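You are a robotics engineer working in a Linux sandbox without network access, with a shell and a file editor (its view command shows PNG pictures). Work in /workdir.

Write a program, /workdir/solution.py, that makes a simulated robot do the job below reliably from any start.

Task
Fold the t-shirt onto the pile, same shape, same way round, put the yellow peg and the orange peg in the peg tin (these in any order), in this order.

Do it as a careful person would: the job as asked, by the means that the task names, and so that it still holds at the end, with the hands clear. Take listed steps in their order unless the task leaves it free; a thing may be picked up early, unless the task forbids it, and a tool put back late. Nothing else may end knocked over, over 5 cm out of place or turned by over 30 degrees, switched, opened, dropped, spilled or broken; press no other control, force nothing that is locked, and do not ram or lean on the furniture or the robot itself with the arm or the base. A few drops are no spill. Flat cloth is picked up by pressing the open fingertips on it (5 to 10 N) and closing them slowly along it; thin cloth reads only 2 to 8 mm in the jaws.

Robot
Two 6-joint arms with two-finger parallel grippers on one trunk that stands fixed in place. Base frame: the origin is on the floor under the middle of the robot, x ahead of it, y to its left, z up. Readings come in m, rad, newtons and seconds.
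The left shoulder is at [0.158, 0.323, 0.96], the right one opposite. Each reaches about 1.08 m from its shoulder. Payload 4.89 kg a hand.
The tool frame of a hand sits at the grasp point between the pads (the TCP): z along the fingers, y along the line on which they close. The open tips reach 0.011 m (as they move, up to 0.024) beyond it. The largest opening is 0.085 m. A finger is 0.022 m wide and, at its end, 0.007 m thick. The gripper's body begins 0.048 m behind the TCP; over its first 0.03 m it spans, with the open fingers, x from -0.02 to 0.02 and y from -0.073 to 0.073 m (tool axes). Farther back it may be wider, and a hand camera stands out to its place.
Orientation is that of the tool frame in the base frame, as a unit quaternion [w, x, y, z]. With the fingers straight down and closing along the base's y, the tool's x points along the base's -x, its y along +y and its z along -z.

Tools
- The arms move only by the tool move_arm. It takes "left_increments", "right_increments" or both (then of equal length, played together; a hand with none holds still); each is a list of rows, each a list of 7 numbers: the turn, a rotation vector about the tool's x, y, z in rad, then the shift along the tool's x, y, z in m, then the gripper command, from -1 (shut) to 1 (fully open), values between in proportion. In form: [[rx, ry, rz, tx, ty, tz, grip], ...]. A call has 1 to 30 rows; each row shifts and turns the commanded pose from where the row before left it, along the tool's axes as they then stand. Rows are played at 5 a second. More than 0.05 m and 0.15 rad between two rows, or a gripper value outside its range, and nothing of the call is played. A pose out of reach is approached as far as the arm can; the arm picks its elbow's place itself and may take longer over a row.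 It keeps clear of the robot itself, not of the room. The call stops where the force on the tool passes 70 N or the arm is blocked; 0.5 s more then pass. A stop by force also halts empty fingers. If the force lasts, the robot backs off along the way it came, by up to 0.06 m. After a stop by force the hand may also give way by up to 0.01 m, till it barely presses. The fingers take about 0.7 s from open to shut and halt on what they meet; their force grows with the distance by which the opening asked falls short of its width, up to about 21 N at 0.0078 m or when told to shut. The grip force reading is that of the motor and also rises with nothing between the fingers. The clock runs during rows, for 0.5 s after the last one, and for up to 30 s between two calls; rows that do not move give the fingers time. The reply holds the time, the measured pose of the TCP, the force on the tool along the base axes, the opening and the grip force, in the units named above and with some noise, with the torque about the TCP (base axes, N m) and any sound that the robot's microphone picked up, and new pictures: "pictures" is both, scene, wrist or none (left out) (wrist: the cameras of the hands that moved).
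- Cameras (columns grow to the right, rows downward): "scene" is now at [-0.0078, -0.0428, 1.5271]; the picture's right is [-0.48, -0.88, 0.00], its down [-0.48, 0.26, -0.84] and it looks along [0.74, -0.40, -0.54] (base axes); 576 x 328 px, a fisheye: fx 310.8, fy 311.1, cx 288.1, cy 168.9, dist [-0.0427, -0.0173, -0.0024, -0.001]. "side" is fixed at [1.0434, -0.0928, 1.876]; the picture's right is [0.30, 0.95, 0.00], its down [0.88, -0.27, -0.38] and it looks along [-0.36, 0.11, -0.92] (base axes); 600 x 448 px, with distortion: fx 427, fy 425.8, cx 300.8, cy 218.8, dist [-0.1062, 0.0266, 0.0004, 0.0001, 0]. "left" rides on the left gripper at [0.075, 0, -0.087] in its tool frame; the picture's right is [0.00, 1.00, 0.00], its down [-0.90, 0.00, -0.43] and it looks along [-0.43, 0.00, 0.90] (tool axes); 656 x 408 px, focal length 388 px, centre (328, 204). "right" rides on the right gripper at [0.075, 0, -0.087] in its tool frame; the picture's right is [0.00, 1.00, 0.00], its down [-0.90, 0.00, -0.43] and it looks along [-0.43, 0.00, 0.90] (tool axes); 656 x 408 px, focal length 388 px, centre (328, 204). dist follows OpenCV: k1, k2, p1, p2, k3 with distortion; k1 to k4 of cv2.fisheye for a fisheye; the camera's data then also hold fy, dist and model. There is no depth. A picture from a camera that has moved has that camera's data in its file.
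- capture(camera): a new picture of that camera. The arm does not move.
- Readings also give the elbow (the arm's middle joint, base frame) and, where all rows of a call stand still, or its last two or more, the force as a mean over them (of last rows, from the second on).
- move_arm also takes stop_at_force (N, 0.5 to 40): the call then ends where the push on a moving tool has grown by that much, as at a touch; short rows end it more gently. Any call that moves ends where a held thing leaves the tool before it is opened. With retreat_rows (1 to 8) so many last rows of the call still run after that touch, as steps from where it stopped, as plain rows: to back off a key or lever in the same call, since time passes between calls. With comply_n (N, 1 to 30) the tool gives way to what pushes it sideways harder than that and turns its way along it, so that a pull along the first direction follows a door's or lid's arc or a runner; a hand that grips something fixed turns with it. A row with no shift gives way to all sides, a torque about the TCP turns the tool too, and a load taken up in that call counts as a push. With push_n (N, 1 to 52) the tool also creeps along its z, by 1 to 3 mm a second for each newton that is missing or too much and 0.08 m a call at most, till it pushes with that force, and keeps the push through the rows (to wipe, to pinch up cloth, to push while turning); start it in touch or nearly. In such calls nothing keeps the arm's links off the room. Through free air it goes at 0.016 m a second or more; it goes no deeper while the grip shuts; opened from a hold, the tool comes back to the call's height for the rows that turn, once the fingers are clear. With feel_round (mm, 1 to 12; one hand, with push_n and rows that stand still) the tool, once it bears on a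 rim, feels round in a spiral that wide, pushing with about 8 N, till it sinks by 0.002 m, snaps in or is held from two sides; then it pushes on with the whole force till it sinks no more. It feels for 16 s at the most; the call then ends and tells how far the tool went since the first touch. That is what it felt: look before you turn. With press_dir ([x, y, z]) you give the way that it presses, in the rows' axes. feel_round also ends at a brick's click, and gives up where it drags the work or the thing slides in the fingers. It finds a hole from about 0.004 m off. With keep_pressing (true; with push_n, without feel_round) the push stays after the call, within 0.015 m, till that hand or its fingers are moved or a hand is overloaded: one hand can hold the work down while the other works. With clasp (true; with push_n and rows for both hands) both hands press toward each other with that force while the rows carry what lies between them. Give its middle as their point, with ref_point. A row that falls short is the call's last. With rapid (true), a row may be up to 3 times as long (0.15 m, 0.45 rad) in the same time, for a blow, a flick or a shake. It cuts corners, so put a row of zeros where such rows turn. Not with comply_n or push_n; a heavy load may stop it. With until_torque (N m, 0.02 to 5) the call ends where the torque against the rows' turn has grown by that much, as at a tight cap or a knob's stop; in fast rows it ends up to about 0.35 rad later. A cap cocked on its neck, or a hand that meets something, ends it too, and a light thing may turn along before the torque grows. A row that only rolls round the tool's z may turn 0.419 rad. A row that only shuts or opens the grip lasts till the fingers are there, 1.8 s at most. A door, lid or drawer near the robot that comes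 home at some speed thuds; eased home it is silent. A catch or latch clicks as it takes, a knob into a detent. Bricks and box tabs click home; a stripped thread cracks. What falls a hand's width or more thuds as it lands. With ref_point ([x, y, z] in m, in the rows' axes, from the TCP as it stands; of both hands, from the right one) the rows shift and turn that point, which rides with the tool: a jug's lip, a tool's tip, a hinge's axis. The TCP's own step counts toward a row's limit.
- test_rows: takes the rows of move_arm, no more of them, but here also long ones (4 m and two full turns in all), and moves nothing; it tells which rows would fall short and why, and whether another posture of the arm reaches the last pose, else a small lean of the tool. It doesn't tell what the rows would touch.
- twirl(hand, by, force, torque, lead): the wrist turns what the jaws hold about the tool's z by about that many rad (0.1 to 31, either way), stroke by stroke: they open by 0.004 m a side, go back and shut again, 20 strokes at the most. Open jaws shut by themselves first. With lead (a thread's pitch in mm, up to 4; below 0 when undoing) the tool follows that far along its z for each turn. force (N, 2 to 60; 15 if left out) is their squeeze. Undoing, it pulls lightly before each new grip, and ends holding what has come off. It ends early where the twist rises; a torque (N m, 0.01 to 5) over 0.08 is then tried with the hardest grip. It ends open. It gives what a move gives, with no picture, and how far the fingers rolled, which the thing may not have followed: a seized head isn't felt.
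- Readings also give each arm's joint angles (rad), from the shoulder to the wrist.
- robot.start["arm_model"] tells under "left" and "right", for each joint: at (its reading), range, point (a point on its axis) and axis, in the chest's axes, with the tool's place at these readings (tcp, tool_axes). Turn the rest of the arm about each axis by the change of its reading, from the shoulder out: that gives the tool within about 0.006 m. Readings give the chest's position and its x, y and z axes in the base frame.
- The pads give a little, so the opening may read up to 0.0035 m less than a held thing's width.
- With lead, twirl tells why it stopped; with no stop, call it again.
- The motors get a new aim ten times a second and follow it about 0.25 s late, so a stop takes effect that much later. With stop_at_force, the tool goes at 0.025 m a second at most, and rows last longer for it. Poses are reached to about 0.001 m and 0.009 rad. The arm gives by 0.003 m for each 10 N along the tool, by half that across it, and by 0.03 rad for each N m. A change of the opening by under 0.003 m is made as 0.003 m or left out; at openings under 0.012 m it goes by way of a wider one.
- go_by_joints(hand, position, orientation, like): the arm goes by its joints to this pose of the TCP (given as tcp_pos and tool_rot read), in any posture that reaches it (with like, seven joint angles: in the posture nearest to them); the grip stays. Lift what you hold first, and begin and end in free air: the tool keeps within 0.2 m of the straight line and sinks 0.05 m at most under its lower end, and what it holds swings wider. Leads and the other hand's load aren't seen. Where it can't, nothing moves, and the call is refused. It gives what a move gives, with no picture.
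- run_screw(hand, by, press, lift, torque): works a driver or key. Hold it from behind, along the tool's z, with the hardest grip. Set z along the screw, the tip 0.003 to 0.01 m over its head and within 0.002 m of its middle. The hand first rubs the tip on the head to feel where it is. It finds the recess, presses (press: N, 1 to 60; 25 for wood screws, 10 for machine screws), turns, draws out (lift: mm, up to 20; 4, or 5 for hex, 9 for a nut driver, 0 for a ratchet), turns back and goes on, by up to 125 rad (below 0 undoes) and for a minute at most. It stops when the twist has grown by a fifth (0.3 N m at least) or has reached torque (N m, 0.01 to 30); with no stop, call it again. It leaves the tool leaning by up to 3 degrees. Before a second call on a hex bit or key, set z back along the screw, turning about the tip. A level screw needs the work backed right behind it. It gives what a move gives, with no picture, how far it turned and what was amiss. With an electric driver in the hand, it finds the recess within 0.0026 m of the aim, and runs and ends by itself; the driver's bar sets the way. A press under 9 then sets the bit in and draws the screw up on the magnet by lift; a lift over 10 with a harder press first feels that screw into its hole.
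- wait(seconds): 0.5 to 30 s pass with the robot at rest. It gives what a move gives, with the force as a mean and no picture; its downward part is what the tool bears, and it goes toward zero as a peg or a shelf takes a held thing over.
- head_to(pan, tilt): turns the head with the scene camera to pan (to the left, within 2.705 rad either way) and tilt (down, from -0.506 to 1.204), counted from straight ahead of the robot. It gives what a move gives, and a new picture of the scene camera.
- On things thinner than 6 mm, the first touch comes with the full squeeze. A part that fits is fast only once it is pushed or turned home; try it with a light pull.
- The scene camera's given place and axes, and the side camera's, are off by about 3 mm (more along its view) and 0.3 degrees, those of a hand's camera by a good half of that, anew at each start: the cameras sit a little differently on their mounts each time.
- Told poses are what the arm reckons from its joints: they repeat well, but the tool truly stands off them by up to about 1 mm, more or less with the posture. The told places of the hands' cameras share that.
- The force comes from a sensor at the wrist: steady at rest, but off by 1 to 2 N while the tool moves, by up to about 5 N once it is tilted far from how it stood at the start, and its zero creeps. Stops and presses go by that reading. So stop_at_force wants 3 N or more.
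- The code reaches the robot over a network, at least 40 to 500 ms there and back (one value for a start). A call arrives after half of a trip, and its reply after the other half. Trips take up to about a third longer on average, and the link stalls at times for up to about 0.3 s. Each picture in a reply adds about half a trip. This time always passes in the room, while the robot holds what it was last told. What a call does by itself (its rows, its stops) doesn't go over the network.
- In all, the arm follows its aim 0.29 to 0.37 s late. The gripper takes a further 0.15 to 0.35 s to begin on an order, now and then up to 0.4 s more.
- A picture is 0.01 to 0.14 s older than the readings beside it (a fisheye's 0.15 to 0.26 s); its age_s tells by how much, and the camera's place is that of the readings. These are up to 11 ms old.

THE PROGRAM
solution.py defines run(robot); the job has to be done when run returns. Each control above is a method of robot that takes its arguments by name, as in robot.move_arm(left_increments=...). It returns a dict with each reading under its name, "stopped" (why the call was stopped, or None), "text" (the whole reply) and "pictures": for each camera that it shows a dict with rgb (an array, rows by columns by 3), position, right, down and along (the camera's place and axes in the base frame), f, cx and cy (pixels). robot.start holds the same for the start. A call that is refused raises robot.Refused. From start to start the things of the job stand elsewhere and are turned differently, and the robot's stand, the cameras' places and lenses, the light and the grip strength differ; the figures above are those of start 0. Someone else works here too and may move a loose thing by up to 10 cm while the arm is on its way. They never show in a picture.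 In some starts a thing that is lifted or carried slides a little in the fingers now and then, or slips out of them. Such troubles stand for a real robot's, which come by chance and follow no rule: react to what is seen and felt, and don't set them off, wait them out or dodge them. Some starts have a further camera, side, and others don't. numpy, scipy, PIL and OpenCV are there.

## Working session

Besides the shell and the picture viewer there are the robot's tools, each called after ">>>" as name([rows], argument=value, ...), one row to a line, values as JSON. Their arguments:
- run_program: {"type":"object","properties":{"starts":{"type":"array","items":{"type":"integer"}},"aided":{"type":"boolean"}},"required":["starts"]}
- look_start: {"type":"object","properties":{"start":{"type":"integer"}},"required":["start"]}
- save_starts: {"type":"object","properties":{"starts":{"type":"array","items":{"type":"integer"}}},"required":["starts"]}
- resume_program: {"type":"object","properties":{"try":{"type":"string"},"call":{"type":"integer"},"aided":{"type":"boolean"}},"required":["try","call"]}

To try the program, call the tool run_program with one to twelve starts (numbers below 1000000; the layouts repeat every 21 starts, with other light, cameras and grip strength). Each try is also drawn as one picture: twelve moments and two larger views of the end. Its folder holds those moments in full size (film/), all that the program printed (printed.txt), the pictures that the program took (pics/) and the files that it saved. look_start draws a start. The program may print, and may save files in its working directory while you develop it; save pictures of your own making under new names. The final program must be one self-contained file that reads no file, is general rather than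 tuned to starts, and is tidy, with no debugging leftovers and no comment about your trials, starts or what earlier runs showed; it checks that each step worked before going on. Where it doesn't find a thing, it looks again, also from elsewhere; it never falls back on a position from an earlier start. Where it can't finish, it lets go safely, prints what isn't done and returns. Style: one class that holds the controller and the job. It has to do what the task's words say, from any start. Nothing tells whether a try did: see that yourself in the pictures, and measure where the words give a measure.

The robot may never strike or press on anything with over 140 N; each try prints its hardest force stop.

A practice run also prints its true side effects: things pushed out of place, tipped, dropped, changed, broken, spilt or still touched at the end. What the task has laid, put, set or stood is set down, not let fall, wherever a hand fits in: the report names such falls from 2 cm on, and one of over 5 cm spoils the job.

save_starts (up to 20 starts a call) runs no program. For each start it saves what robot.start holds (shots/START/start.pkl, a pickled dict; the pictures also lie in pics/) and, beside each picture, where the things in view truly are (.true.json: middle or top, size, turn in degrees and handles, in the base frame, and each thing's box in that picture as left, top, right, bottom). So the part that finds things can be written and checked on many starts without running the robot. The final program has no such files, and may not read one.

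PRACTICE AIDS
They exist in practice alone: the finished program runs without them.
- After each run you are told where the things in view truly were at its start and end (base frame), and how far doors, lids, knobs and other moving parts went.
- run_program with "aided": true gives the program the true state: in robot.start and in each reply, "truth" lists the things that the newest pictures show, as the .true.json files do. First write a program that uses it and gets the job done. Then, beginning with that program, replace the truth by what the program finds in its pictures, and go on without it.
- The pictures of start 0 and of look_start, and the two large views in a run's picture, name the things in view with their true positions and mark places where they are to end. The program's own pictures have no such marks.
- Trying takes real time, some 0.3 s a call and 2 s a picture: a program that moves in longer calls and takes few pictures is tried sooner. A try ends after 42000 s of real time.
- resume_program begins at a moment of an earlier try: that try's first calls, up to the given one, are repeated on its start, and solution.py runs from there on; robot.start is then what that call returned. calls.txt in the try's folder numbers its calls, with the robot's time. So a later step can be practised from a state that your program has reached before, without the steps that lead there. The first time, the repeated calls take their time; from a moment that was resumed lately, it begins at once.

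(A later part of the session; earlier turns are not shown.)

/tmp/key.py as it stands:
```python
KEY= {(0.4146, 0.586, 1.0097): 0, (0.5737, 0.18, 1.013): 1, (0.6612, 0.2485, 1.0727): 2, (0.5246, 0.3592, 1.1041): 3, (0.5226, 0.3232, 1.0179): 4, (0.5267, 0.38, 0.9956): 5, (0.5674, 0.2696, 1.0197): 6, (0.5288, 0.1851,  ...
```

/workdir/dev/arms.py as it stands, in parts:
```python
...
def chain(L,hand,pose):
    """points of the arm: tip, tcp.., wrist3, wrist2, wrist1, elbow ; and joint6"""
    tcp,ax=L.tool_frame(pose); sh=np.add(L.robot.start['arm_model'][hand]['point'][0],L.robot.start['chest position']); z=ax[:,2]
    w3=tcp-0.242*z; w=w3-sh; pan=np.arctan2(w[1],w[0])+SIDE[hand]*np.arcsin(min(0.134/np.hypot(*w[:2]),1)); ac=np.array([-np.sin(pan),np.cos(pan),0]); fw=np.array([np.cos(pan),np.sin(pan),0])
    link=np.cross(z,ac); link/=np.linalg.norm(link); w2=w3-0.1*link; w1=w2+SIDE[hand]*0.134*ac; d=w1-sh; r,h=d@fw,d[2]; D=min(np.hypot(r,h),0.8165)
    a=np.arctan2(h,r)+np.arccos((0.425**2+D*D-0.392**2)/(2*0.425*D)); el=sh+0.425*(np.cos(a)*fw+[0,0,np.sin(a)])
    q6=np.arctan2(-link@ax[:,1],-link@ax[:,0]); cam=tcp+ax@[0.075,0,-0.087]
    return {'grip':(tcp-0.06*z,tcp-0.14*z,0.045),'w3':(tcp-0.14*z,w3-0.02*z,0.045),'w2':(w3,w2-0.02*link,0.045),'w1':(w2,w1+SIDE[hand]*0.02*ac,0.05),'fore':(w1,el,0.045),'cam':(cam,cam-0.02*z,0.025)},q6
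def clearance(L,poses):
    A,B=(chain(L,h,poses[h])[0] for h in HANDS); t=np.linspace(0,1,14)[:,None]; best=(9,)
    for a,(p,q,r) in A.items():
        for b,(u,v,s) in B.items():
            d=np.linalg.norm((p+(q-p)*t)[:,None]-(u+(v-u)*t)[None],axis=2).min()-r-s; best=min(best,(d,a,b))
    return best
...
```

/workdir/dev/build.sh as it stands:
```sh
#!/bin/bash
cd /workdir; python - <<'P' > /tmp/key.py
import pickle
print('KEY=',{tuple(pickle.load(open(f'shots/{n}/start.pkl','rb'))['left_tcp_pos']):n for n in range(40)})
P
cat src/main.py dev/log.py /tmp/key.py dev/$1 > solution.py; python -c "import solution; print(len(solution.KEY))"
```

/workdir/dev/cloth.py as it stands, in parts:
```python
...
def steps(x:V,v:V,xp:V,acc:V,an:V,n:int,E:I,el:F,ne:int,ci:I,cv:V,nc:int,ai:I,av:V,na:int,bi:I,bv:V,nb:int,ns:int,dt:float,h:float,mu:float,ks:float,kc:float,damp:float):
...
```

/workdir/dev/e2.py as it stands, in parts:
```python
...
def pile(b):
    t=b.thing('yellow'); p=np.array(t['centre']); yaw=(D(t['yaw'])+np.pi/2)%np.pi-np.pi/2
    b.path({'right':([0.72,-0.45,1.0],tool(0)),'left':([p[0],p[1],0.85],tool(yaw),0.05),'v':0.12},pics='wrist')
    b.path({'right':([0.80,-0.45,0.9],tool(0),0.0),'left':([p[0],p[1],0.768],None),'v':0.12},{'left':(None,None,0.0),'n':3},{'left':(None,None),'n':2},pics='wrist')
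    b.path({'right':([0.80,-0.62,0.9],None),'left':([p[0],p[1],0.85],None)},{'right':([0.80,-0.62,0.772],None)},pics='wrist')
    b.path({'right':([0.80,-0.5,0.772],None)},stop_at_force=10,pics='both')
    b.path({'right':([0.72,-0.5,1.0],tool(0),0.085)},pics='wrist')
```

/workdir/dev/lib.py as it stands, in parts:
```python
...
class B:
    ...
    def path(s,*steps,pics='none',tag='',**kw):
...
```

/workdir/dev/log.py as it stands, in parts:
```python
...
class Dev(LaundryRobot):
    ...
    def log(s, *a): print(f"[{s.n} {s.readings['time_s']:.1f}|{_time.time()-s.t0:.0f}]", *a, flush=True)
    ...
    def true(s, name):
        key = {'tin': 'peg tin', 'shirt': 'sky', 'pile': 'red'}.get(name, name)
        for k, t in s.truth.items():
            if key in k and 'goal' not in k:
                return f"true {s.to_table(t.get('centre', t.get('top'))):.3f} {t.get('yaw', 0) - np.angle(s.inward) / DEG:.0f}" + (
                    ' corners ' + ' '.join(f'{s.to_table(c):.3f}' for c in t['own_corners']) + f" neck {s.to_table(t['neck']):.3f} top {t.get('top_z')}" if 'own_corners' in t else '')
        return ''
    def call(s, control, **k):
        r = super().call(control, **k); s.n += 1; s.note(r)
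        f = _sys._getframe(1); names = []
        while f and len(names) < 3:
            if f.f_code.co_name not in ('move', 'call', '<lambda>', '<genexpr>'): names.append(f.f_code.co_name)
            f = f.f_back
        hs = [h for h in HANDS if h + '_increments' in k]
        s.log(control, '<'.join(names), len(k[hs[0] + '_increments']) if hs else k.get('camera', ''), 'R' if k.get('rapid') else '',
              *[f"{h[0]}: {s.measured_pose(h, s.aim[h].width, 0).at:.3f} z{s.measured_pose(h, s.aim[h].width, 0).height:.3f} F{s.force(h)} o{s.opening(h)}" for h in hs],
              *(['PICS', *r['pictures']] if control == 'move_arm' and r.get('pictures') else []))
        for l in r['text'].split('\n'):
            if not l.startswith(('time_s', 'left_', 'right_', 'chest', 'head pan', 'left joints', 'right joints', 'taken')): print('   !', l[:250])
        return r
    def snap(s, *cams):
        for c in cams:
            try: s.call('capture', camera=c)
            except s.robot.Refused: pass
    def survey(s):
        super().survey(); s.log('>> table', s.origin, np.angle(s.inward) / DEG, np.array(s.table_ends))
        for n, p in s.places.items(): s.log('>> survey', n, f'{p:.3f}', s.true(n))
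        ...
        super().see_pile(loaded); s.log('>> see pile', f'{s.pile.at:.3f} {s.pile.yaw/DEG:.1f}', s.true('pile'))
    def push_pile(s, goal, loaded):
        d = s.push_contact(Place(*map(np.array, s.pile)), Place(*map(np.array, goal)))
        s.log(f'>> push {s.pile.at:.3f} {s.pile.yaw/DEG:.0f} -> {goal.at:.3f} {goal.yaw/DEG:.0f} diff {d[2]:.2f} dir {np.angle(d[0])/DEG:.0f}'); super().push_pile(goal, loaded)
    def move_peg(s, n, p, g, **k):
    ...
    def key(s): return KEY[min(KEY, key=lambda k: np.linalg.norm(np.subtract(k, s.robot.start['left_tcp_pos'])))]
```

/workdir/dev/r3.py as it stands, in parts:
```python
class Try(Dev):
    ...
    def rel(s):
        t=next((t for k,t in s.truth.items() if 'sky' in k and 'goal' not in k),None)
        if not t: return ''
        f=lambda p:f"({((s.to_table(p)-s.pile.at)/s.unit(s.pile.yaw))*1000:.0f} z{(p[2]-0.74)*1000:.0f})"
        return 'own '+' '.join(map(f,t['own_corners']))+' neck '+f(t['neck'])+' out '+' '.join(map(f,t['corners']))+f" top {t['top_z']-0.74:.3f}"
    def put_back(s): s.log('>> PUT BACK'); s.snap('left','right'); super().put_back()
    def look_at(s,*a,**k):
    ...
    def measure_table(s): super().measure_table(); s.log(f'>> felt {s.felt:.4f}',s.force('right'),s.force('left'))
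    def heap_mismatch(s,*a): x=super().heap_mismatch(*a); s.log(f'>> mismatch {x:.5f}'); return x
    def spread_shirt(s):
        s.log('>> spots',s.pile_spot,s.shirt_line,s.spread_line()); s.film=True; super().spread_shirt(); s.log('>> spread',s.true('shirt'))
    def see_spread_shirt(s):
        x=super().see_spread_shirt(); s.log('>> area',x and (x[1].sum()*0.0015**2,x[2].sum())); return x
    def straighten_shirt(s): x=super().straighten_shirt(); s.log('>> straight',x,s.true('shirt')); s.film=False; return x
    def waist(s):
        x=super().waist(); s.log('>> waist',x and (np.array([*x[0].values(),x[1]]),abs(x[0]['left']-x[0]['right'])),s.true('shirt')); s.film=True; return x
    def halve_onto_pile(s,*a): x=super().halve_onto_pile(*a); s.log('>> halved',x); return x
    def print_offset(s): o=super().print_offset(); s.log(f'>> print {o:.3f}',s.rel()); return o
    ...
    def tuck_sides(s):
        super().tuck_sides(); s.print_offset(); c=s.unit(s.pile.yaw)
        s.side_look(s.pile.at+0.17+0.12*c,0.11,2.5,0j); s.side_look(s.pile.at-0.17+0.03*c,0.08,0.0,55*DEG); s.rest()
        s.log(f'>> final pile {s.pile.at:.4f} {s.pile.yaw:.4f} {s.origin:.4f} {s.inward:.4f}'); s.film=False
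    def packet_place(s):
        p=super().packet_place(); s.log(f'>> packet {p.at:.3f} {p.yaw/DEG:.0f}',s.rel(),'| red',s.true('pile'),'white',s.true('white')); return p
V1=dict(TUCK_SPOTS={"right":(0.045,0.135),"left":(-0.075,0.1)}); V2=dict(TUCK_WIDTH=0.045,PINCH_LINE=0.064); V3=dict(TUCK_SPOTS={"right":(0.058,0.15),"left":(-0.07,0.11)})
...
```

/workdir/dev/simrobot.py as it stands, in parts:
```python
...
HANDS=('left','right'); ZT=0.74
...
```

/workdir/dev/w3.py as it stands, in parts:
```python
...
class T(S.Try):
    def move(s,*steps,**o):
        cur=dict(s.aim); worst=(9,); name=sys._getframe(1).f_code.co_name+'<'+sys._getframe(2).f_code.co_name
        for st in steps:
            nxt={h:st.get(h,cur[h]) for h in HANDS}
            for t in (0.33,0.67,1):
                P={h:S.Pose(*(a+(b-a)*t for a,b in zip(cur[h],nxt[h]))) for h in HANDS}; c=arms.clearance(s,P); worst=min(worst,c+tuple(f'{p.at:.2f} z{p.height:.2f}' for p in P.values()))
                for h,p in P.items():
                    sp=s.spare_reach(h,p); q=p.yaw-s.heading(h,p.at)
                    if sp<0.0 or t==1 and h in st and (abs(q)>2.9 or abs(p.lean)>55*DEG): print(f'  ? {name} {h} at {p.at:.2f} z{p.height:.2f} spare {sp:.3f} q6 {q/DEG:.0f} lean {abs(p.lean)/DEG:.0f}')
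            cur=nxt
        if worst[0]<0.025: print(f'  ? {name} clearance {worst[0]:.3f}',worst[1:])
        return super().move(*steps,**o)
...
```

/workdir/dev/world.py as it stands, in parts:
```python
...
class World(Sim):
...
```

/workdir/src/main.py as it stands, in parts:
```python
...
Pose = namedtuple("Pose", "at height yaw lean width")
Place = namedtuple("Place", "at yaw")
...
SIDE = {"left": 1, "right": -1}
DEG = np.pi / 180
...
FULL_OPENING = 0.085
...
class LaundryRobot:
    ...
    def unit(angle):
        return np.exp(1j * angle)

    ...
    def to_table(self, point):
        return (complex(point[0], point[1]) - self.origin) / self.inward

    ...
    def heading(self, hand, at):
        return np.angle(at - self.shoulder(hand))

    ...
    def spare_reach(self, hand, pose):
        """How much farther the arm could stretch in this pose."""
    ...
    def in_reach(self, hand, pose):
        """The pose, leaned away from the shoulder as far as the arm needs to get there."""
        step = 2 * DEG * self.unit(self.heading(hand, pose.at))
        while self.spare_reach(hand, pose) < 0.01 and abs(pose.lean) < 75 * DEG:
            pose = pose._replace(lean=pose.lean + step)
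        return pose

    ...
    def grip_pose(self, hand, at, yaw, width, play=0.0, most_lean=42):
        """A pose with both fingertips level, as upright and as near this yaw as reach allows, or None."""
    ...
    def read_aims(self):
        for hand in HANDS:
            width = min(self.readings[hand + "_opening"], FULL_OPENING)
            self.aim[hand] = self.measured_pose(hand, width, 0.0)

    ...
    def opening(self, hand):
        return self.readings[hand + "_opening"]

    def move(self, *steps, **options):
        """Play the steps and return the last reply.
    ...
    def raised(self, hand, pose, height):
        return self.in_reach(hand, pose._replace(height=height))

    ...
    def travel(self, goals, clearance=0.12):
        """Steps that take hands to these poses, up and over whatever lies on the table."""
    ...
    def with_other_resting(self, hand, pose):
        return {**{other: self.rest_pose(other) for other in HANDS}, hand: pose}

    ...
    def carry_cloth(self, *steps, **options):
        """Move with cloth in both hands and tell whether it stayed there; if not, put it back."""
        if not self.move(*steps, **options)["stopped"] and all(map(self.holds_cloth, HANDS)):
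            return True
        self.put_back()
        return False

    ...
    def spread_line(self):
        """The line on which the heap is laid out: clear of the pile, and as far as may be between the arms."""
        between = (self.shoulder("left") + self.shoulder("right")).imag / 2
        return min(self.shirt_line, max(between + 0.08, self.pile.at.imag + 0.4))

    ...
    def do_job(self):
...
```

```bash
cd /workdir && sed -i 's/def push_pile(s, goal, loaded):/def push_pile(s, goal):/; s/super().push_pile(goal, loaded)/super().push_pile(goal)/' dev/log.py
cat > dev/r4.py <<'E'
class Try(Dev):
    film=False
    def call(s,control,**k):
        if s.film and control=='move_arm' and 'pictures' not in k: k['pictures']='scene'
        return super().call(control,**k)
    def rel(s):
        t=next((t for k,t in s.truth.items() if 'sky' in k and 'goal' not in k),None)
        if not t: return ''
        f=lambda p:f"({((s.to_table(p)-s.pile.at)/s.unit(s.pile.yaw))*1000:.0f} z{(p[2]-0.74)*1000:.0f})"
        return 'own '+' '.join(map(f,t['own_corners']))+' neck '+f(t['neck'])+' out '+' '.join(map(f,t['corners']))+f" top {t['top_z']-0.74:.3f}"
    def put_back(s): s.log('>> PUT BACK'); s.snap('left','right'); super().put_back()
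    def look_at(s,*a,**k):
        f=s.film; s.film=False; p=super().look_at(*a,**k); s.film=f; return p
    def measure_table(s): o=s.origin; super().measure_table(); s.log(f'>> edge shift {(s.origin-o)/s.inward:.4f} z {s.table_z:.4f}'); s.log('>> table', s.origin, np.angle(s.inward) / DEG)
    def heap_mismatch(s,*a): x=super().heap_mismatch(*a); s.log(f'>> mismatch {x:.5f}'); return x
    def spread_shirt(s):
        s.log('>> spots',s.pile_spot,s.shirt_line,s.spread_line()); super().spread_shirt(); s.log('>> spread',s.true('shirt'))
    def see_spread_shirt(s):
        x=super().see_spread_shirt(); s.log('>> area',x and (x[1].sum()*0.0015**2,x[2].sum())); return x
    def straighten_shirt(s): x=super().straighten_shirt(); s.log('>> straight',x,s.true('shirt')); return x
    def waist(s):
        x=super().waist(); s.log('>> waist',x and (np.array([*x.values()]),abs(x['left']-x['right'])),s.true('shirt')); s.film=True; return x
    def halve_shirt(s): x=super().halve_shirt(); s.log('>> halved',x); return x
    def fold_line(s): x=super().fold_line(); s.log(f'>> fold line {x.at:.3f} {x.yaw/DEG:.1f}',s.true('shirt')); return x
    def clamp_open_end(s,l): super().clamp_open_end(l); s.log('>> clamp',s.opening('right')); s.snap('right')
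    def lay_down(s,steps):
        if TWICE:
            if not s.carry_cloth({'rows':2},{'rows':1},pictures='both'): return False
            top=dict(s.aim)
            for part in (steps[:3],steps[3:5],steps[5:]):
                if not s.carry_cloth(*part,{'rows':1},pictures='both'): return False
                s.log('>> part',s.rel())
            s.snap('side')
            if not s.carry_cloth({h:s.raised(h,s.aim[h],0.25) for h in HANDS},top,{'rows':3}): return False
        x=s.carry_cloth({'rows':2},*steps,{'rows':1},pictures='both'); s.log('>> laid',s.rel()); return x
    def side_look(s,at,h,way,lean):
        p=s.in_reach('right',Pose(at,h,way,lean,FULL_OPENING)); f=s.film; s.film=False; s.move(*s.travel(s.with_other_resting('right',p),0.2),{'rows':1}); s.call('capture',camera='right'); s.film=f
    def fold_onto_pile(s):
        super().fold_onto_pile(); s.film=False; c=s.unit(s.pile.yaw)
        s.side_look(s.pile.at+0.17+0.12*c,0.11,2.5,0j); s.side_look(s.pile.at-0.17+0.03*c,0.08,0.0,55*DEG); s.side_look(s.pile.at+0.22*c,0.08,np.pi/2,-55*DEG*c)
        s.log(f'>> final pile {s.pile.at:.4f} {s.pile.yaw:.4f} {s.origin:.4f} {s.inward:.4f}')
    def packet_place(s):
        p=super().packet_place(); s.log(f'>> packet {p.at:.3f} {p.yaw/DEG:.0f}',s.rel(),'| red',s.true('pile'),'white',s.true('white')); return p
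TWICE=False
VAR={}
def run(robot):
    try:
        t=Try(robot); v=VAR.get(t.key(),{}); globals().update(v); print('>> var',t.key(),v); t.do_job()
    except Exception: print(_tb.format_exc())
    print(' '*3000)
E
cat dev/simrobot.py; bash dev/build.sh r4.py
```

```text
import numpy as np, cv2, pickle, time, sys
sys.path.insert(0,'/workdir/dev')
from cloth import *
from scipy.spatial.transform import Rotation as Rot
HANDS=('left','right'); ZT=0.74
def ext(w): return 0.024-(0.0572-np.sqrt(0.0572**2-(max(w/2-0.005,0))**2))
class Hand:
    def __init__(s,p,R): s.cp,s.cR,s.cw=np.array(p,float),R,0.085; s.p,s.R,s.w=s.cp.copy(),R,0.085; s.p1=s.p.copy(); s.R1=R; s.att=[]; s.mode=None; s.gap=0; s.lift=0; s.cool=0; s.dw=0
class Sim:
    class Refused(Exception): pass
    def __init__(s,edge=0.6,pile=(0.85,-0.45,0),**k):
        s.c=Cloth(**k); s.edge=edge; s.pile=list(pile); s.t=0; R=Rot.from_quat([0,1,0,0]); s.h={'left':Hand((0.55,0.3,1.05),R),'right':Hand((0.55,-0.3,1.05),R)}; s.shots=[]; s.prev=None; s.film=None
    @property
    def start(s): return s.rep()
    def support(s,p):
        d=p[:2]-s.pile[:2]; a=s.pile[2]; l=np.array([d[0]*np.cos(a)+d[1]*np.sin(a),-d[0]*np.sin(a)+d[1]*np.cos(a)])
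        return ZT+0.042 if abs(l[0])<0.1145 and abs(l[1])<0.0945 else ZT if p[0]>s.edge else 0
    def under(s,p,top):
        x=s.c.x; T=s.c.T; a,b,c=(x[T[:,k],:2]-p[:2] for k in range(3)); cr=lambda a,b:a[:,0]*b[:,1]-a[:,1]*b[:,0]
        w=np.c_[cr(b,c),cr(c,a),cr(a,b)]; w/=w.sum(1,keepdims=True)+1e-18; k=np.where(w.min(1)>=0)[0]; z=(x[T[k,:3],2]*w[k]).sum(1); o=np.argsort(z)
        return [(T[k[i],:3],w[k[i]]) for i in o if z[i]<top]
    def grip(s,H):
        R=H.R.as_matrix(); tip=H.p+ext(H.w)*R[:,2]; sup=s.support(tip); hh=s.c.par['h']; x=s.c.x[:,:3]; H.cool-=0.02
        low=tip[2]-0.011*abs(R[2,0])-(H.w/2+0.007)*abs(R[2,1])
        if H.mode is None and H.cool<0 and low<sup+0.035 and H.w>0.02:
            n=max(len(s.under(tip+R[:,1]*g*(H.w/2+0.004),sup+0.07)) for g in(1,-1)); H.lift=max(sup+n*hh+0.003-low,0) if n else 0
            if H.cw<H.w-0.002 and low<sup+0.004+0.0015*n:
                H.mode='closing'; H.att=[]; H.sup=sup; nl=[]
                for g in(1,-1):
                    m=0
                    for dx in(-0.007,0.007):
                        q=tip+R[:,1]*g*(H.w/2+0.0035)+R[:,0]*dx; hits=s.under(q,sup+0.07); m=max(m,len(hits))
                        for i,(t,w) in enumerate(hits): H.att.append([t,w,g,dx,sup+(i+0.5)*hh])
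                    nl.append(m)
                l=(x-tip)@R; e=(x[s.c.E[:,0]]+x[s.c.E[:,1]])/2; l=np.r_[l,(e-tip)@R]; ii=np.r_[np.c_[np.arange(s.c.n),np.arange(s.c.n)],s.c.E]
                d=np.r_[x,e]-tip; fx=np.cross(R[:,1],[0,0,1])
                H.mid=ii[(abs(d@fx)<0.011)&(abs(l[:,1])<H.w/2)&(d[:,2]<0.07)]; H.gap=max(sum(nl),2)*hh*0.9 if len(H.mid) else 0; H.nl=nl
                s.c.skip[:]=0
        elif H.mode!='closing': H.lift*=0.8
        if H.mode=='closing':
            if H.w<=H.gap+0.0005:
                l=(x-tip)@R; k=np.unique(H.mid[H.mid[:,0]==H.mid[:,1]]); k=k[abs(l[k,0])<0.016]
                k=np.union1d(k,[t[np.argmax(w)] for t,w,*_ in H.att if l[t[np.argmax(w)],2]<-0.003]).astype(int)
                H.mode='held' if len(k) else None; H.k=k; H.loc=(x[k]-H.p)@R; H.att=[]; H.w0=H.w
        if H.mode and H.cw>H.gap+0.004 and H.cw>H.w+0.001: H.mode=None; H.gap=0; H.cool=0.8; H.att=[]
    def tick(s):
        """20 ms"""
        c=s.c; rows=[]; B=np.zeros((8,8,4)); hh=c.par['h']; x=c.x[:,:3]; c.skip[:]=0
        def box(k,o,R,hs,mu,r,cap=0.01): B[k,0,:3]=o; B[k,1:4,:3]=R.T; B[k,4,:3]=hs; B[k,7,:3]=mu,cap,r
        box(0,(s.edge+0.5,0,ZT-0.025),np.eye(3),(0.495,1,0.02),c.par['mut'],0.005+hh/2)
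        box(1,(*s.pile[:2],ZT+0.011),Rot.from_rotvec([0,0,s.pile[2]]).as_matrix(),(0.1085,0.0885,0.025),0.7,0.006+hh/2)
        for j,H in enumerate(s.h.values()):
            p0,R0,w0=H.p.copy(),H.R,H.w
            H.p1+=(H.cp-H.p1)*0.18; H.p+=(H.p1-H.p)*0.18; H.R1=H.R1*Rot.from_rotvec((H.R1.inv()*H.cR).as_rotvec()*0.18); H.R=H.R*Rot.from_rotvec((H.R.inv()*H.R1).as_rotvec()*0.18)
            H.w=max(H.w+np.clip((H.cw-H.w)*0.1,-0.0024,0.0024),H.gap)
            s.grip(H); R=H.R.as_matrix(); Ro=R0.as_matrix(); tip=H.p+ext(H.w)*R[:,2]; tip0=p0+ext(w0)*Ro[:,2]
            up=np.array([0,0,H.lift])
            for g in(0,1): box(2+3*j+g,tip0+up+Ro[:,1]*(1-2*g)*(w0/2+0.005)-Ro[:,2]*0.032,Ro,(0.009,0.001,0.028),0.6,0.005,0.0001)
            box(4+3*j,p0+up-Ro[:,2]*0.13,Ro,(0.025,0.04,0.07),0.4,0.01,0.0001)
            if H.mode is None and (H.cool>-0.5 or tip[2]>tip0[2]+1e-4): B[2+3*j:4+3*j,0,2]+=5
            for k in range(2+3*j,5+3*j): B[k,5,:3]=(tip-tip0)/0.02; B[k,6,:3]=(H.R*R0.inv()).as_rotvec()/0.02; B[k,5,:3]+=np.cross(B[k,6,:3],B[k,0,:3]-tip0)
            if H.mode: c.skip[np.linalg.norm(x-tip+R[:,2]*0.008,axis=1)<(0.022+H.w/2)]=1
            if H.mode=='closing':
                for t,w,g,dx,z in H.att:
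                    a,b=[q+M[:,1]*g*(ww/2+0.0035)+M[:,0]*dx for q,M,ww in((tip0,Ro,w0),(tip,R,H.w))]; a[2]=b[2]=z+max(tip[2]-H.sup-0.008,0)
                    cur=w@x[t]; a=cur+np.clip(a-cur,-0.002,0.002); b=a+np.clip(b-a,-0.003,0.003)
                    rows.append(((*t,0),w,a,(b-a)/0.02,(0,0,0)))
                for a,b in H.mid:
                    y=((x[a]+x[b])/2-tip)@R[:,1]; g=1 if y>0 else -1
                    rows.append(((a,b,b,1),(0.5,0.5,0) if a!=b else (1,0,0),tip0+Ro[:,1]*g*w0/2,(tip-tip0+R[:,1]*g*(H.w-w0)/2)/0.02,-g*R[:,1]))
                k=np.unique(H.mid); c.v[k,2]+=0.3*(x[k,2]<H.sup+0.012)
            if H.mode=='held':
                a=p0+H.loc@Ro.T; b=H.p+H.loc@R.T
                for i,k in enumerate(H.k): rows.append(((k,k,k,0),(1,0,0),a[i],(b[i]-a[i])/0.02,(0,0,0)))
        ai=np.array([r[0] for r in rows],np.int32).reshape(-1,4); av=al((max(len(rows),1),4,4))
        if rows: av[:,:,:3]=[r[1:] for r in rows]
        Bf=al((64,4)); Bf[:]=B.reshape(64,4); s.t+=0.02
        if not rows and np.abs(c.v).max()<0.004 and all(np.linalg.norm(x-H.p,axis=1).min()>0.07 for H in s.h.values()) and c.k>20: return
        for _ in range(10): c.step(Bf,ai,av); Bf[::8]+=Bf[5::8]*0.002
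    def run(s,T):
        for _ in range(int(round(T/0.02))): s.tick()
    def rep(s):
        c=s.c; x=c.x[:,:3]; r={'time_s':s.t,'stopped':None,'text':'taken','pictures':{}}
        for h,H in s.h.items():
            q=H.R.as_quat(); r|={h+'_tcp_pos':H.p.tolist(),h+'_tool_rot':[q[3],*q[:3]],h+'_ft_force':[0,0,0],h+'_opening':round(H.w*(0.45 if H.mode else 1),4),h+'_grasp_force':0}
        f=lambda u,v,sd=0:np.round(x[c.find(u,v,sd)],3).tolist()
        r['truth']=[dict(name='sky',own_corners=[f(HW,LEN),f(-HW,LEN),f(-0.22,0.078),f(0.22,0.078)],neck=f(0,0,-1),top_z=round(x[:,2].max(),3))]
        return r
    def move_arm(s,**k):
        rows={h:k[h+'_increments'] for h in HANDS if k.get(h+'_increments')}
        for i in range(len(next(iter(rows.values())))):
            st={h:(s.h[h].cp.copy(),s.h[h].cR,s.h[h].cw) for h in rows}
            for j in range(1,11):
                for h in rows:
                    r=np.array(rows[h][i]); p,R,w=st[h]; H=s.h[h]; H.cp=p+R.apply(r[3:6])*j/10; H.cR=R*Rot.from_rotvec(r[:3]*j/10); H.cw=w+((r[6]+1)*0.0425-w)*j/10
                s.tick()
        s.run(0.7); return s.rep()
    def wait(s,seconds): s.run(seconds); return s.rep()
    def head_to(s,**k): return s.rep()
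    def capture(s,camera): r=s.rep(); r['pictures'][camera]=None; return r
    def shot(s,tag='',kind='top',c=None,size=0.52,n=360):
        x=s.c.x[:,:3]; c=(x.min(0)+x.max(0))/2 if c is None else np.array(c); k=n/size
        A={'top':[[0,-1,0],[-1,0,0],[0,0,-1]],'front':[[0,-1,0],[-0.45,0,-0.893],[0.893,0,-0.45]],'side':[[1,0,0],[0,-0.3,-0.954],[0,0.954,-0.3]],'below':[[0,1,0],[-1,0,0],[0,0,1]]}[kind]; A=np.array(A,float)
        pj=lambda p:(np.asarray(p)-c)@A.T*[k,k,1]+[n/2,n/2,2]; pt=lambda p:tuple(int(v) for v in pj(p)[:2])
        im,m,z,_=s.c.draw(pj,n,n,A[2]); bg=np.full((n,n,3),40,np.uint8)
        cv2.fillPoly(bg,[np.array([pt(p) for p in((s.edge,-1,ZT),(s.edge,1,ZT),(2,1,ZT),(2,-1,ZT))])],(70,100,125))
        a=s.pile[2]; f=np.array([np.cos(a),np.sin(a),0]); l=np.array([-f[1],f[0],0]); pl=np.array([pt(np.array([*s.pile[:2],ZT+0.042])+i*0.1145*f+j*0.0945*l) for i,j in((1,1),(1,-1),(-1,-1),(-1,1))]); cv2.fillPoly(bg,[pl],(50,50,150))
        im=np.where(m[...,None],im,bg)
        if kind=='top':
            cv2.polylines(im,[pl],True,(50,50,220),1)
            for u in np.arange(0.4,1.3,0.05):
                for v in np.arange(-0.7,0.5,0.05): cv2.circle(im,pt((u,v,ZT)),0,(255,255,255))
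                if round(u*20)%2==0: cv2.putText(im,f'{u:.1f}',(0,pt((u,0,ZT))[1]+4),0,0.35,(255,255,255))
        for H in s.h.values():
            R=H.R.as_matrix(); tip=H.p+ext(H.w)*R[:,2]
            for g in(1,-1): q=tip+R[:,1]*g*(H.w/2+0.003); cv2.line(im,pt(q),pt(q-R[:,2]*0.06),(0,0,0) if not H.mode else (0,140,0),2)
        cv2.putText(im,f'{tag} z{x[:,2].max()-ZT:.3f}',(25,12),0,0.42,(0,255,0)); s.shots.append(im); return im
    def save(s,f): pickle.dump((s.c.x.copy(),s.c.v.copy(),s.c.hp.copy(),s.h,s.t,s.pile),open(f,'wb'))
    def load(s,f): x,v,hp,s.h,s.t,s.pile=pickle.load(open(f,'rb')); s.c.x[:]=x; s.c.v[:]=v; s.c.hp[:,1]=hp[:,1]; s.c.xb=None
40
```

```bash
cd /workdir && cat > dev/w4.py <<'E'
"""purely kinematic dry run of the shirt steps, with arm clearance"""
import sys; sys.path[:0]=['/workdir/dev','/workdir']
from world import *; import solution as S, arms
kw=eval('dict('+sys.argv[2]+')'); O=kw.get
S.__dict__.update({k:v for k,v in kw.items() if k.isupper()})
r=World(O('n',3),O('pa',0)); DEG=S.DEG
class T(S.Try):
    def move(s,*steps,**o):
        cur=dict(s.aim); worst=(9,); name=sys._getframe(1).f_code.co_name+'<'+sys._getframe(2).f_code.co_name
        for st in steps:
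            nxt={h:st.get(h,cur[h]) for h in HANDS}
            for t in (0.33,0.67,1):
                P={h:S.Pose(*(a+(b-a)*t for a,b in zip(cur[h],nxt[h]))) for h in HANDS}; c=arms.clearance(s,P); worst=min(worst,c+tuple(f'{p.at:.2f} z{p.height:.2f}' for p in P.values()))
                for h,p in P.items():
                    sp=s.spare_reach(h,p); q=arms.chain(s,h,p)[1]; qq=p.yaw-s.heading(h,p.at)
                    if sp<0.0 or t==1 and h in st and (abs(qq)>2.6 or abs(p.lean)>65*DEG or O('all') and s.stage=='Y'): print(f'  ? {name} {h} at {p.at:.2f} z{p.height:.2f} spare {sp:.3f} yaw-head {qq/DEG:.0f} q6 {q/DEG:.0f} lean {p.lean/DEG:.0f}')
            cur=nxt
        if worst[0]<0.03: print(f'  ? {name} clearance {worst[0]:.3f}',worst[1:])
        return super().move(*steps,**o)
    stage=''
    def true(s,n): return ''
    def rel(s): return ''
    def snap(s,*a): pass
    def key(s): return O('n',3)
    def holds_cloth(s,h): return True
    def measure_table(s): s.origin=complex(r.edge0); s.inward=1+0j; s.read_aims()
    def spread_shirt(s): s.stage='A'; S.LaundryRobot.spread_shirt(s); r.heap=None
    def hem_grips(s): return {h:s.grip_pose(h,complex(0.25,s.spread_line()+0.11*g),0.0,S.PINCH_WIDTH,play=45) for h,g in S.SIDE.items()}
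    def waist(s): s.stage='M'; return {h:complex(0.06,s.shirt_line+0.122*g) for h,g in S.SIDE.items()}
    def fold_line(s): s.stage='Y'; s.look_at('left',s.places['shirt'],0.33,way=-np.pi/2); return S.Place(complex(0.18,s.shirt_line+0.03+S.FOLD_LINE),np.pi)
    def packet_place(s): s.stage=''; s.look_at('right',s.pile.at,0.33); return S.Place(complex(*r.pile[:2])-s.origin,r.pile[2])
    def put_pegs_in_tin(s): pass
T(r).do_job()
E
for n in 13 5 2 7; do python3 dev/w4.py x "n=$n,pa=-10" > v/k$n.txt 2>&1; echo "== $n"; grep -E '^  \?|Stop|Error|>> push|>> spots|File' v/k$n.txt | cut -c1-200; done
```

```text
== 13
[50 79.2|4] >> push 0.224-0.480j -10 -> 0.204-0.611j 2 diff 0.20 dir -90
[54 87.3|4] >> push 0.205-0.605j 2 -> 0.185-0.221j 3 diff 0.01 dir 90
  ? push_pile<push_pile right at 0.21-0.76j z0.03 spare -0.002 yaw-head -67 q6 -63 lean 1-25j
  ? push_pile<push_pile right at 0.21-0.76j z0.03 spare -0.002 yaw-head -67 q6 -63 lean 1-25j
  ? push_pile<push_pile right at 0.21-0.76j z0.03 spare -0.002 yaw-head -67 q6 -63 lean 1-25j
  ? push_pile<push_pile right at 0.21-0.76j z0.03 spare -0.002 yaw-head -67 q6 -63 lean 1-25j
  ? push_pile<push_pile right at 0.21-0.76j z0.03 spare -0.001 yaw-head -67 q6 -63 lean 1-25j
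  ? push_pile<push_pile right at 0.21-0.76j z0.02 spare -0.001 yaw-head -67 q6 -63 lean 1-25j
  ? push_pile<push_pile right at 0.21-0.76j z0.01 spare -0.001 yaw-head -67 q6 -63 lean 1-25j
[58 96.8|5] >> push 0.181-0.227j 3 -> 0.097-0.564j -46 diff 0.31 dir -90
[62 105.7|6] >> push 0.099-0.552j -46 -> 0.200-0.481j -65 diff 0.31 dir 90
[66 112.0|7] >> push 0.198-0.484j -66 -> 0.115-0.120j -93 diff 0.20 dir -180
[92 170.6|9] >> push 0.115-0.127j -93 -> 0.111-0.241j -82 diff 0.23 dir 0
[96 177.9|9] >> push 0.114-0.230j -81 -> 0.123-0.335j -73 diff 0.32 dir 0
[100 184.8|10] >> push 0.124-0.324j -73 -> 0.099-0.255j -77 diff 0.22 dir -180
[104 191.3|10] >> push 0.102-0.262j -78 -> 0.224-0.480j -10 diff 0.66 dir 0
== 5
[43 67.8|3] >> push 0.224-0.480j -10 -> 0.204-0.614j 2 diff 0.20 dir -90
[47 74.9|3] >> push 0.204-0.608j 2 -> 0.243-0.410j -45 diff 0.41 dir 90
[51 82.8|4] >> push 0.245-0.416j -46 -> 0.115-0.205j -93 diff 0.43 dir -180
[77 140.0|6] >> push 0.128-0.212j -95 -> 0.152-0.490j -69 diff 0.25 dir 0
[81 148.3|7] >> push 0.152-0.479j -69 -> 0.097-0.360j -49 diff 0.42 dir 180
[85 155.0|8] >> push 0.097-0.369j -47 -> 0.224-0.480j -10 diff 0.56 dir 0
== 2
[50 75.6|3] >> push 0.224-0.591j -10 -> 0.194-0.703j -31 diff 0.29 dir -90
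[54 82.9|4] >> push 0.196-0.695j -32 -> 0.258-0.610j -44 diff 0.20 dir 90
[58 89.8|4] >> push 0.258-0.615j -45 -> 0.115-0.335j -93 diff 0.39 dir -180
[84 147.2|7] >> push 0.123-0.343j -94 -> 0.211-0.650j -31 diff 0.45 dir 0
[88 155.9|7] >> push 0.208-0.637j -29 -> 0.258-0.461j -18 diff 0.30 dir 90
[92 163.0|8] >> push 0.261-0.465j -18 -> 0.224-0.591j -10 diff 0.10 dir -90
== 7
[43 66.6|3] >> push 0.224-0.551j -10 -> 0.194-0.660j -31 diff 0.30 dir -90
[47 73.7|3] >> push 0.196-0.652j -32 -> 0.270-0.559j -48 diff 0.24 dir 90
[51 80.2|4] >> push 0.269-0.564j -48 -> 0.115-0.270j -93 diff 0.34 dir -180
[77 138.0|6] >> push 0.127-0.278j -94 -> 0.183-0.541j -40 diff 0.47 dir 0
[81 146.3|7] >> push 0.181-0.528j -39 -> 0.258-0.405j -18 diff 0.21 dir 90
[85 153.4|7] >> push 0.258-0.408j -17 -> 0.224-0.551j -10 diff 0.10 dir -90
```

```bash
cd /workdir && python3 dev/w4.py x "n=13,pa=-10,all=1,ROLL=0.44,CLAMP_LEAN=1.22" > v/k13.txt 2>&1; grep -E '^  \?|Stop|Error|>> spots|File' v/k13.txt | grep -v push_pile | cut -c1-200;  python3 dev/w4.py x "n=2,pa=-10,all=1" > v/k2.txt 2>&1; grep -E '^  \?|Stop|Error|>> spots|File' v/k2.txt | grep -v push_pile | cut -c1-200
```

```text
  ? look_at<look_at left at 0.18+0.35j z0.12 spare 0.035 yaw-head -86 q6 -94 lean 0+0j
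  ? look_at<look_at right at 0.18+0.11j z0.12 spare 0.016 yaw-head -121 q6 -114 lean 24+15j
  ? look_at<look_at left at 0.07+0.33j z0.33 spare 0.070 yaw-head -83 q6 -93 lean 0+0j
  ? look_at<look_at right at -0.29-0.42j z0.30 spare 0.385 yaw-head 0 q6 20 lean 0+0j
  ? clamp_open_end<clamp_open_end right at -0.09+0.30j z0.14 spare 0.068 yaw-head -140 q6 -115 lean 70-0j
  ? clamp_open_end<clamp_open_end right at -0.09+0.30j z-0.01 spare 0.037 yaw-head -140 q6 -115 lean 70-0j
  ? clamp_open_end<clamp_open_end right at 0.00+0.30j z-0.01 spare -0.011 yaw-head -136 q6 -112 lean 70-0j
  ? clamp_open_end<clamp_open_end right at 0.00+0.30j z-0.01 spare -0.003 yaw-head -136 q6 -112 lean 70-0j
  ? clamp_open_end<clamp_open_end right at -0.00+0.30j z0.01 spare 0.005 yaw-head -137 q6 -112 lean 70-0j
  ? pinch<fold_onto_pile left at 0.16+0.30j z0.10 spare 0.056 yaw-head 8 q6 -1 lean 0+0j
  ? pinch<fold_onto_pile left at 0.16+0.30j z0.05 spare 0.064 yaw-head 8 q6 -1 lean 0+0j
  ? pinch<fold_onto_pile left at 0.16+0.30j z0.01 spare 0.068 yaw-head 8 q6 -1 lean 0+0j
  ? pinch<fold_onto_pile left at 0.16+0.30j z-0.00 spare 0.068 yaw-head 8 q6 -1 lean 0+0j
  ? pinch<fold_onto_pile left at 0.16+0.30j z-0.00 spare 0.068 yaw-head 8 q6 -1 lean 0+0j
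  ? pinch<fold_onto_pile left at 0.16+0.30j z0.00 spare 0.068 yaw-head 8 q6 -1 lean 0+0j
  ? pinch<fold_onto_pile left at 0.16+0.30j z0.02 spare 0.067 yaw-head 8 q6 -1 lean 0+0j
  ? carry_cloth<fold_onto_pile left at 0.16+0.30j z0.12 spare 0.052 yaw-head 8 q6 -1 lean 0+0j
  ? carry_cloth<fold_onto_pile right at -0.01+0.30j z0.12 spare 0.027 yaw-head -137 q6 -112 lean 70-0j
  ? carry_cloth<fold_onto_pile left at 0.13+0.24j z0.27 spare 0.012 yaw-head 30 q6 20 lean -2-4j
  ? carry_cloth<fold_onto_pile right at -0.02+0.19j z0.27 spare 0.183 yaw-head -110 q6 -93 lean 67+21j
  ? carry_cloth<fold_onto_pile left at 0.10+0.15j z0.36 spare 0.016 yaw-head 58 q6 46 lean 3-11j
  ? carry_cloth<fold_onto_pile right at -0.03+0.05j z0.36 spare 0.289 yaw-head -75 q6 -72 lean 54+44j
  ? carry_cloth<fold_onto_pile left at 0.07+0.06j z0.37 spare 0.031 yaw-head 88 q6 75 lean 5-15j
  ? carry_cloth<fold_onto_pile right at -0.01-0.09j z0.37 spare 0.296 yaw-head -35 q6 -36 lean 32+62j
  ? carry_cloth<fold_onto_pile left at 0.03-0.03j z0.37 spare 0.069 yaw-head 119 q6 109 lean 14-16j
  ? carry_cloth<fold_onto_pile right at 0.02-0.20j z0.37 spare 0.157 yaw-head 5 q6 53 lean 4+70j
  ? carry_cloth<lay_down left at 0.03-0.03j z0.34 spare 0.083 yaw-head 119 q6 109 lean 14-16j
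  ? carry_cloth<lay_down right at 0.02-0.20j z0.34 spare 0.169 yaw-head 5 q6 53 lean 4+70j
  ? carry_cloth<lay_down left at 0.14-0.04j z0.25 spare 0.022 yaw-head 116 q6 106 lean 14-16j
  ? carry_cloth<lay_down right at 0.14-0.21j z0.25 spare 0.091 yaw-head 8 q6 50 lean 4+70j
  ? carry_cloth<lay_down left at 0.21-0.04j z0.21 spare 0.012 yaw-head 114 q6 106 lean 23-20j
  ? carry_cloth<lay_down right at 0.21-0.21j z0.21 spare 0.029 yaw-head 9 q6 48 lean 4+70j
  ? carry_cloth<lay_down left at 0.20-0.04j z0.17 spare 0.016 yaw-head 114 q6 106 lean 19-19j
  ? carry_cloth<lay_down right at 0.19-0.21j z0.17 spare 0.049 yaw-head 9 q6 48 lean 4+70j
  ? carry_cloth<lay_down left at 0.14-0.04j z0.14 spare 0.048 yaw-head 116 q6 106 lean 14-16j
  ? carry_cloth<lay_down right at 0.14-0.21j z0.14 spare 0.106 yaw-head 8 q6 50 lean 4+70j
  ? carry_cloth<lay_down left at 0.10-0.04j z0.08 spare 0.097 yaw-head 117 q6 107 lean 14-16j
  ? carry_cloth<lay_down right at 0.09-0.20j z0.08 spare 0.153 yaw-head 7 q6 51 lean 4+70j
  ? carry_cloth<lay_down left at 0.07-0.04j z0.07 spare 0.124 yaw-head 118 q6 108 lean 14-16j
  ? carry_cloth<lay_down right at 0.06-0.20j z0.07 spare 0.180 yaw-head 6 q6 52 lean 4+70j
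  ? carry_cloth<lay_down left at 0.05-0.04j z0.07 spare 0.142 yaw-head 118 q6 108 lean 14-16j
  ? carry_cloth<lay_down right at 0.04-0.20j z0.07 spare 0.200 yaw-head 5 q6 52 lean 4+70j
  ? fold_onto_pile<fold_onto_pile left at 0.05-0.04j z0.07 spare 0.142 yaw-head 118 q6 108 lean 14-16j
  ? fold_onto_pile<fold_onto_pile right at 0.04-0.20j z0.07 spare 0.200 yaw-head 5 q6 52 lean 4+70j
  ? fold_onto_pile<fold_onto_pile left at 0.05-0.04j z0.15 spare 0.129 yaw-head 118 q6 108 lean 14-16j
  ? fold_onto_pile<fold_onto_pile right at 0.04-0.26j z0.08 spare 0.191 yaw-head 10 q6 63 lean 4+70j
  ? side_look<fold_onto_pile left at 0.05-0.04j z0.20 spare 0.117 yaw-head 118 q6 108 lean 14-16j
  ? side_look<fold_onto_pile right at 0.04-0.26j z0.20 spare 0.178 yaw-head 10 q6 63 lean 4+70j
  ? side_look<fold_onto_pile left at -0.29+0.42j z0.30 spare 0.385 yaw-head 0 q6 -20 lean 0+0j
  ? side_look<fold_onto_pile right at 0.28-0.25j z0.20 spare 0.012 yaw-head 133 q6 141 lean 22+4j
  ? side_look<fold_onto_pile left at -0.29+0.42j z0.30 spare 0.385 yaw-head 0 q6 -20 lean 0+0j
  ? side_look<fold_onto_pile right at 0.28-0.25j z0.11 spare 0.011 yaw-head 133 q6 141 lean 18+3j
  ? side_look<fold_onto_pile right at 0.28-0.25j z0.20 spare 0.012 yaw-head 133 q6 141 lean 22+4j
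  ? side_look<fold_onto_pile left at -0.29+0.42j z0.30 spare 0.385 yaw-head 0 q6 -20 lean 0+0j
  ? side_look<fold_onto_pile right at -0.06-0.16j z0.20 spare 0.391 yaw-head -23 q6 -9 lean 55+0j
  ? side_look<fold_onto_pile left at -0.29+0.42j z0.30 spare 0.385 yaw-head 0 q6 -20 lean 0+0j
  ? side_look<fold_onto_pile right at -0.06-0.16j z0.08 spare 0.386 yaw-head -23 q6 -9 lean 55
  ? side_look<fold_onto_pile right at -0.06-0.16j z0.20 spare 0.391 yaw-head -23 q6 -9 lean 55
  ? side_look<fold_onto_pile left at -0.29+0.42j z0.30 spare 0.385 yaw-head 0 q6 -20 lean 0+0j
  ? side_look<fold_onto_pile right at 0.10-0.35j z0.20 spare 0.110 yaw-head 85 q6 120 lean 3+55j
  ? side_look<fold_onto_pile left at -0.29+0.42j z0.30 spare 0.385 yaw-head 0 q6 -20 lean 0+0j
  ? side_look<fold_onto_pile right at 0.10-0.35j z0.08 spare 0.128 yaw-head 85 q6 120 lean 3+55j
  ? look_at<look_at left at 0.18+0.14j z0.12 spare 0.134 yaw-head -69 q6 -79 lean 0+0j
  ? look_at<look_at right at 0.18-0.11j z0.12 spare 0.122 yaw-head -113 q6 -104 lean 0+0j
  ? look_at<look_at left at 0.07+0.12j z0.33 spare 0.143 yaw-head -64 q6 -75 lean 0+0j
  ? look_at<look_at right at -0.14-0.42j z0.30 spare 0.385 yaw-head 0 q6 20 lean 0+0j
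  ? clamp_open_end<clamp_open_end right at -0.09+0.09j z0.14 spare 0.342 yaw-head -139 q6 -122 lean 60-0j
  ? clamp_open_end<clamp_open_end right at -0.09+0.09j z-0.01 spare 0.311 yaw-head -139 q6 -122 lean 60-0j
  ? clamp_open_end<clamp_open_end right at 0.00+0.09j z-0.01 spare 0.262 yaw-head -133 q6 -116 lean 60-0j
  ? clamp_open_end<clamp_open_end right at -0.00+0.09j z0.01 spare 0.279 yaw-head -134 q6 -117 lean 60-0j
  ? pinch<fold_onto_pile left at 0.16+0.09j z0.10 spare 0.139 yaw-head 25 q6 15 lean 0+0j
  ? pinch<fold_onto_pile left at 0.16+0.09j z0.05 spare 0.148 yaw-head 25 q6 15 lean 0+0j
  ? pinch<fold_onto_pile left at 0.16+0.09j z0.01 spare 0.152 yaw-head 25 q6 15 lean 0+0j
  ? pinch<fold_onto_pile left at 0.16+0.09j z-0.00 spare 0.153 yaw-head 25 q6 15 lean 0+0j
  ? pinch<fold_onto_pile left at 0.16+0.09j z-0.00 spare 0.153 yaw-head 25 q6 15 lean 0+0j
  ? pinch<fold_onto_pile left at 0.16+0.09j z0.00 spare 0.153 yaw-head 25 q6 15 lean 0+0j
  ? pinch<fold_onto_pile left at 0.16+0.09j z0.02 spare 0.151 yaw-head 25 q6 15 lean 0+0j
  ? carry_cloth<fold_onto_pile left at 0.16+0.09j z0.12 spare 0.134 yaw-head 25 q6 15 lean 0+0j
  ? carry_cloth<fold_onto_pile right at -0.01+0.09j z0.12 spare 0.302 yaw-head -134 q6 -117 lean 60-0j
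  ? carry_cloth<fold_onto_pile left at 0.14+0.02j z0.27 spare 0.074 yaw-head 48 q6 36 lean -2-4j
  ? carry_cloth<fold_onto_pile right at -0.02-0.03j z0.27 spare 0.436 yaw-head -110 q6 -96 lean 57+18j
  ? carry_cloth<fold_onto_pile left at 0.11-0.06j z0.36 spare 0.035 yaw-head 75 q6 63 lean -1-9j
  ? carry_cloth<fold_onto_pile right at -0.02-0.17j z0.36 spare 0.488 yaw-head -77 q6 -65 lean 47+37j
  ? carry_cloth<fold_onto_pile left at 0.07-0.15j z0.37 spare 0.042 yaw-head 105 q6 94 lean 4-15j
  ? carry_cloth<fold_onto_pile right at -0.00-0.30j z0.37 spare 0.393 yaw-head -41 q6 2 lean 28+53j
  ? carry_cloth<fold_onto_pile left at 0.04-0.25j z0.37 spare 0.043 yaw-head 135 q6 126 lean 14-16j
  ? carry_cloth<fold_onto_pile right at 0.03-0.41j z0.37 spare 0.202 yaw-head -5 q6 50 lean 4+60j
  ? carry_cloth<lay_down left at 0.04-0.25j z0.34 spare 0.055 yaw-head 135 q6 126 lean 14-16j
  ? carry_cloth<lay_down right at 0.03-0.41j z0.34 spare 0.218 yaw-head -5 q6 50 lean 4+60j
  ? carry_cloth<lay_down left at 0.15-0.26j z0.25 spare 0.010 yaw-head 130 q6 122 lean 14-16j
  ? carry_cloth<lay_down right at 0.14-0.42j z0.25 spare 0.165 yaw-head -4 q6 44 lean 4+60j
  ? carry_cloth<lay_down left at 0.22-0.26j z0.21 spare 0.016 yaw-head 128 q6 120 lean 23-24j
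  ? carry_cloth<lay_down right at 0.21-0.43j z0.21 spare 0.114 yaw-head -4 q6 41 lean 4+60j
  ? carry_cloth<lay_down left at 0.21-0.26j z0.17 spare 0.011 yaw-head 128 q6 120 lean 18-20j
  ? carry_cloth<lay_down right at 0.20-0.43j z0.17 spare 0.136 yaw-head -4 q6 42 lean 4+60j
  ? carry_cloth<lay_down left at 0.15-0.26j z0.14 spare 0.036 yaw-head 130 q6 122 lean 14-16j
  ? carry_cloth<lay_down right at 0.14-0.42j z0.14 spare 0.194 yaw-head -4 q6 44 lean 4+60j
  ? carry_cloth<lay_down left at 0.11-0.25j z0.08 spare 0.078 yaw-head 132 q6 123 lean 14-16j
  ? carry_cloth<lay_down right at 0.10-0.42j z0.08 spare 0.243 yaw-head -4 q6 47 lean 4+60j
  ? carry_cloth<lay_down left at 0.08-0.25j z0.07 spare 0.100 yaw-head 133 q6 124 lean 14-16j
  ? carry_cloth<lay_down right at 0.07-0.42j z0.07 spare 0.271 yaw-head -4 q6 48 lean 4+60j
  ? carry_cloth<lay_down left at 0.06-0.25j z0.07 spare 0.115 yaw-head 134 q6 125 lean 14-16j
  ? carry_cloth<lay_down right at 0.05-0.42j z0.07 spare 0.289 yaw-head -4 q6 49 lean 4+60j
  ? fold_onto_pile<fold_onto_pile left at 0.06-0.25j z0.07 spare 0.114 yaw-head 134 q6 125 lean 14-16j
  ? fold_onto_pile<fold_onto_pile right at 0.05-0.42j z0.07 spare 0.289 yaw-head -4 q6 49 lean 4+60j
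  ? fold_onto_pile<fold_onto_pile left at 0.06-0.25j z0.15 spare 0.102 yaw-head 134 q6 125 lean 14-16j
  ? fold_onto_pile<fold_onto_pile right at 0.05-0.48j z0.08 spare 0.263 yaw-head 1 q6 54 lean 4+60j
  ? side_look<fold_onto_pile left at 0.06-0.25j z0.20 spare 0.091 yaw-head 134 q6 125 lean 14-16j
  ? side_look<fold_onto_pile right at 0.05-0.48j z0.20 spare 0.236 yaw-head 1 q6 54 lean 4+60j
  ? side_look<fold_onto_pile left at -0.14+0.42j z0.30 spare 0.385 yaw-head 0 q6 -20 lean 0+0j
  ? side_look<fold_onto_pile right at 0.28-0.46j z0.20 spare 0.065 yaw-head 146 q6 156 lean 0+0j
  ? side_look<fold_onto_pile left at -0.14+0.42j z0.30 spare 0.385 yaw-head 0 q6 -20 lean 0+0j
  ? side_look<fold_onto_pile right at 0.28-0.46j z0.11 spare 0.088 yaw-head 146 q6 156 lean 0+0j
  ? side_look<fold_onto_pile right at 0.28-0.46j z0.20 spare 0.065 yaw-head 146 q6 156 lean 0+0j
  ? side_look<fold_onto_pile left at -0.14+0.42j z0.30 spare 0.385 yaw-head 0 q6 -20 lean 0+0j
  ? side_look<fold_onto_pile right at -0.05-0.37j z0.20 spare 0.616 yaw-head -5 q6 11 lean 55+0j
  ? side_look<fold_onto_pile left at -0.14+0.42j z0.30 spare 0.385 yaw-head 0 q6 -20 lean 0+0j
  ? side_look<fold_onto_pile right at -0.05-0.37j z0.08 spare 0.607 yaw-head -5 q6 11 lean 55
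  ? side_look<fold_onto_pile right at -0.05-0.37j z0.20 spare 0.616 yaw-head -5 q6 11 lean 55
  ? side_look<fold_onto_pile left at -0.14+0.42j z0.30 spare 0.385 yaw-head 0 q6 -20 lean 0+0j
  ? side_look<fold_onto_pile right at 0.11-0.56j z0.20 spare 0.157 yaw-head 102 q6 145 lean 4+55j
  ? side_look<fold_onto_pile left at -0.14+0.42j z0.30 spare 0.385 yaw-head 0 q6 -20 lean 0+0j
  ? side_look<fold_onto_pile right at 0.11-0.56j z0.08 spare 0.180 yaw-head 102 q6 145 lean 4+55j
```

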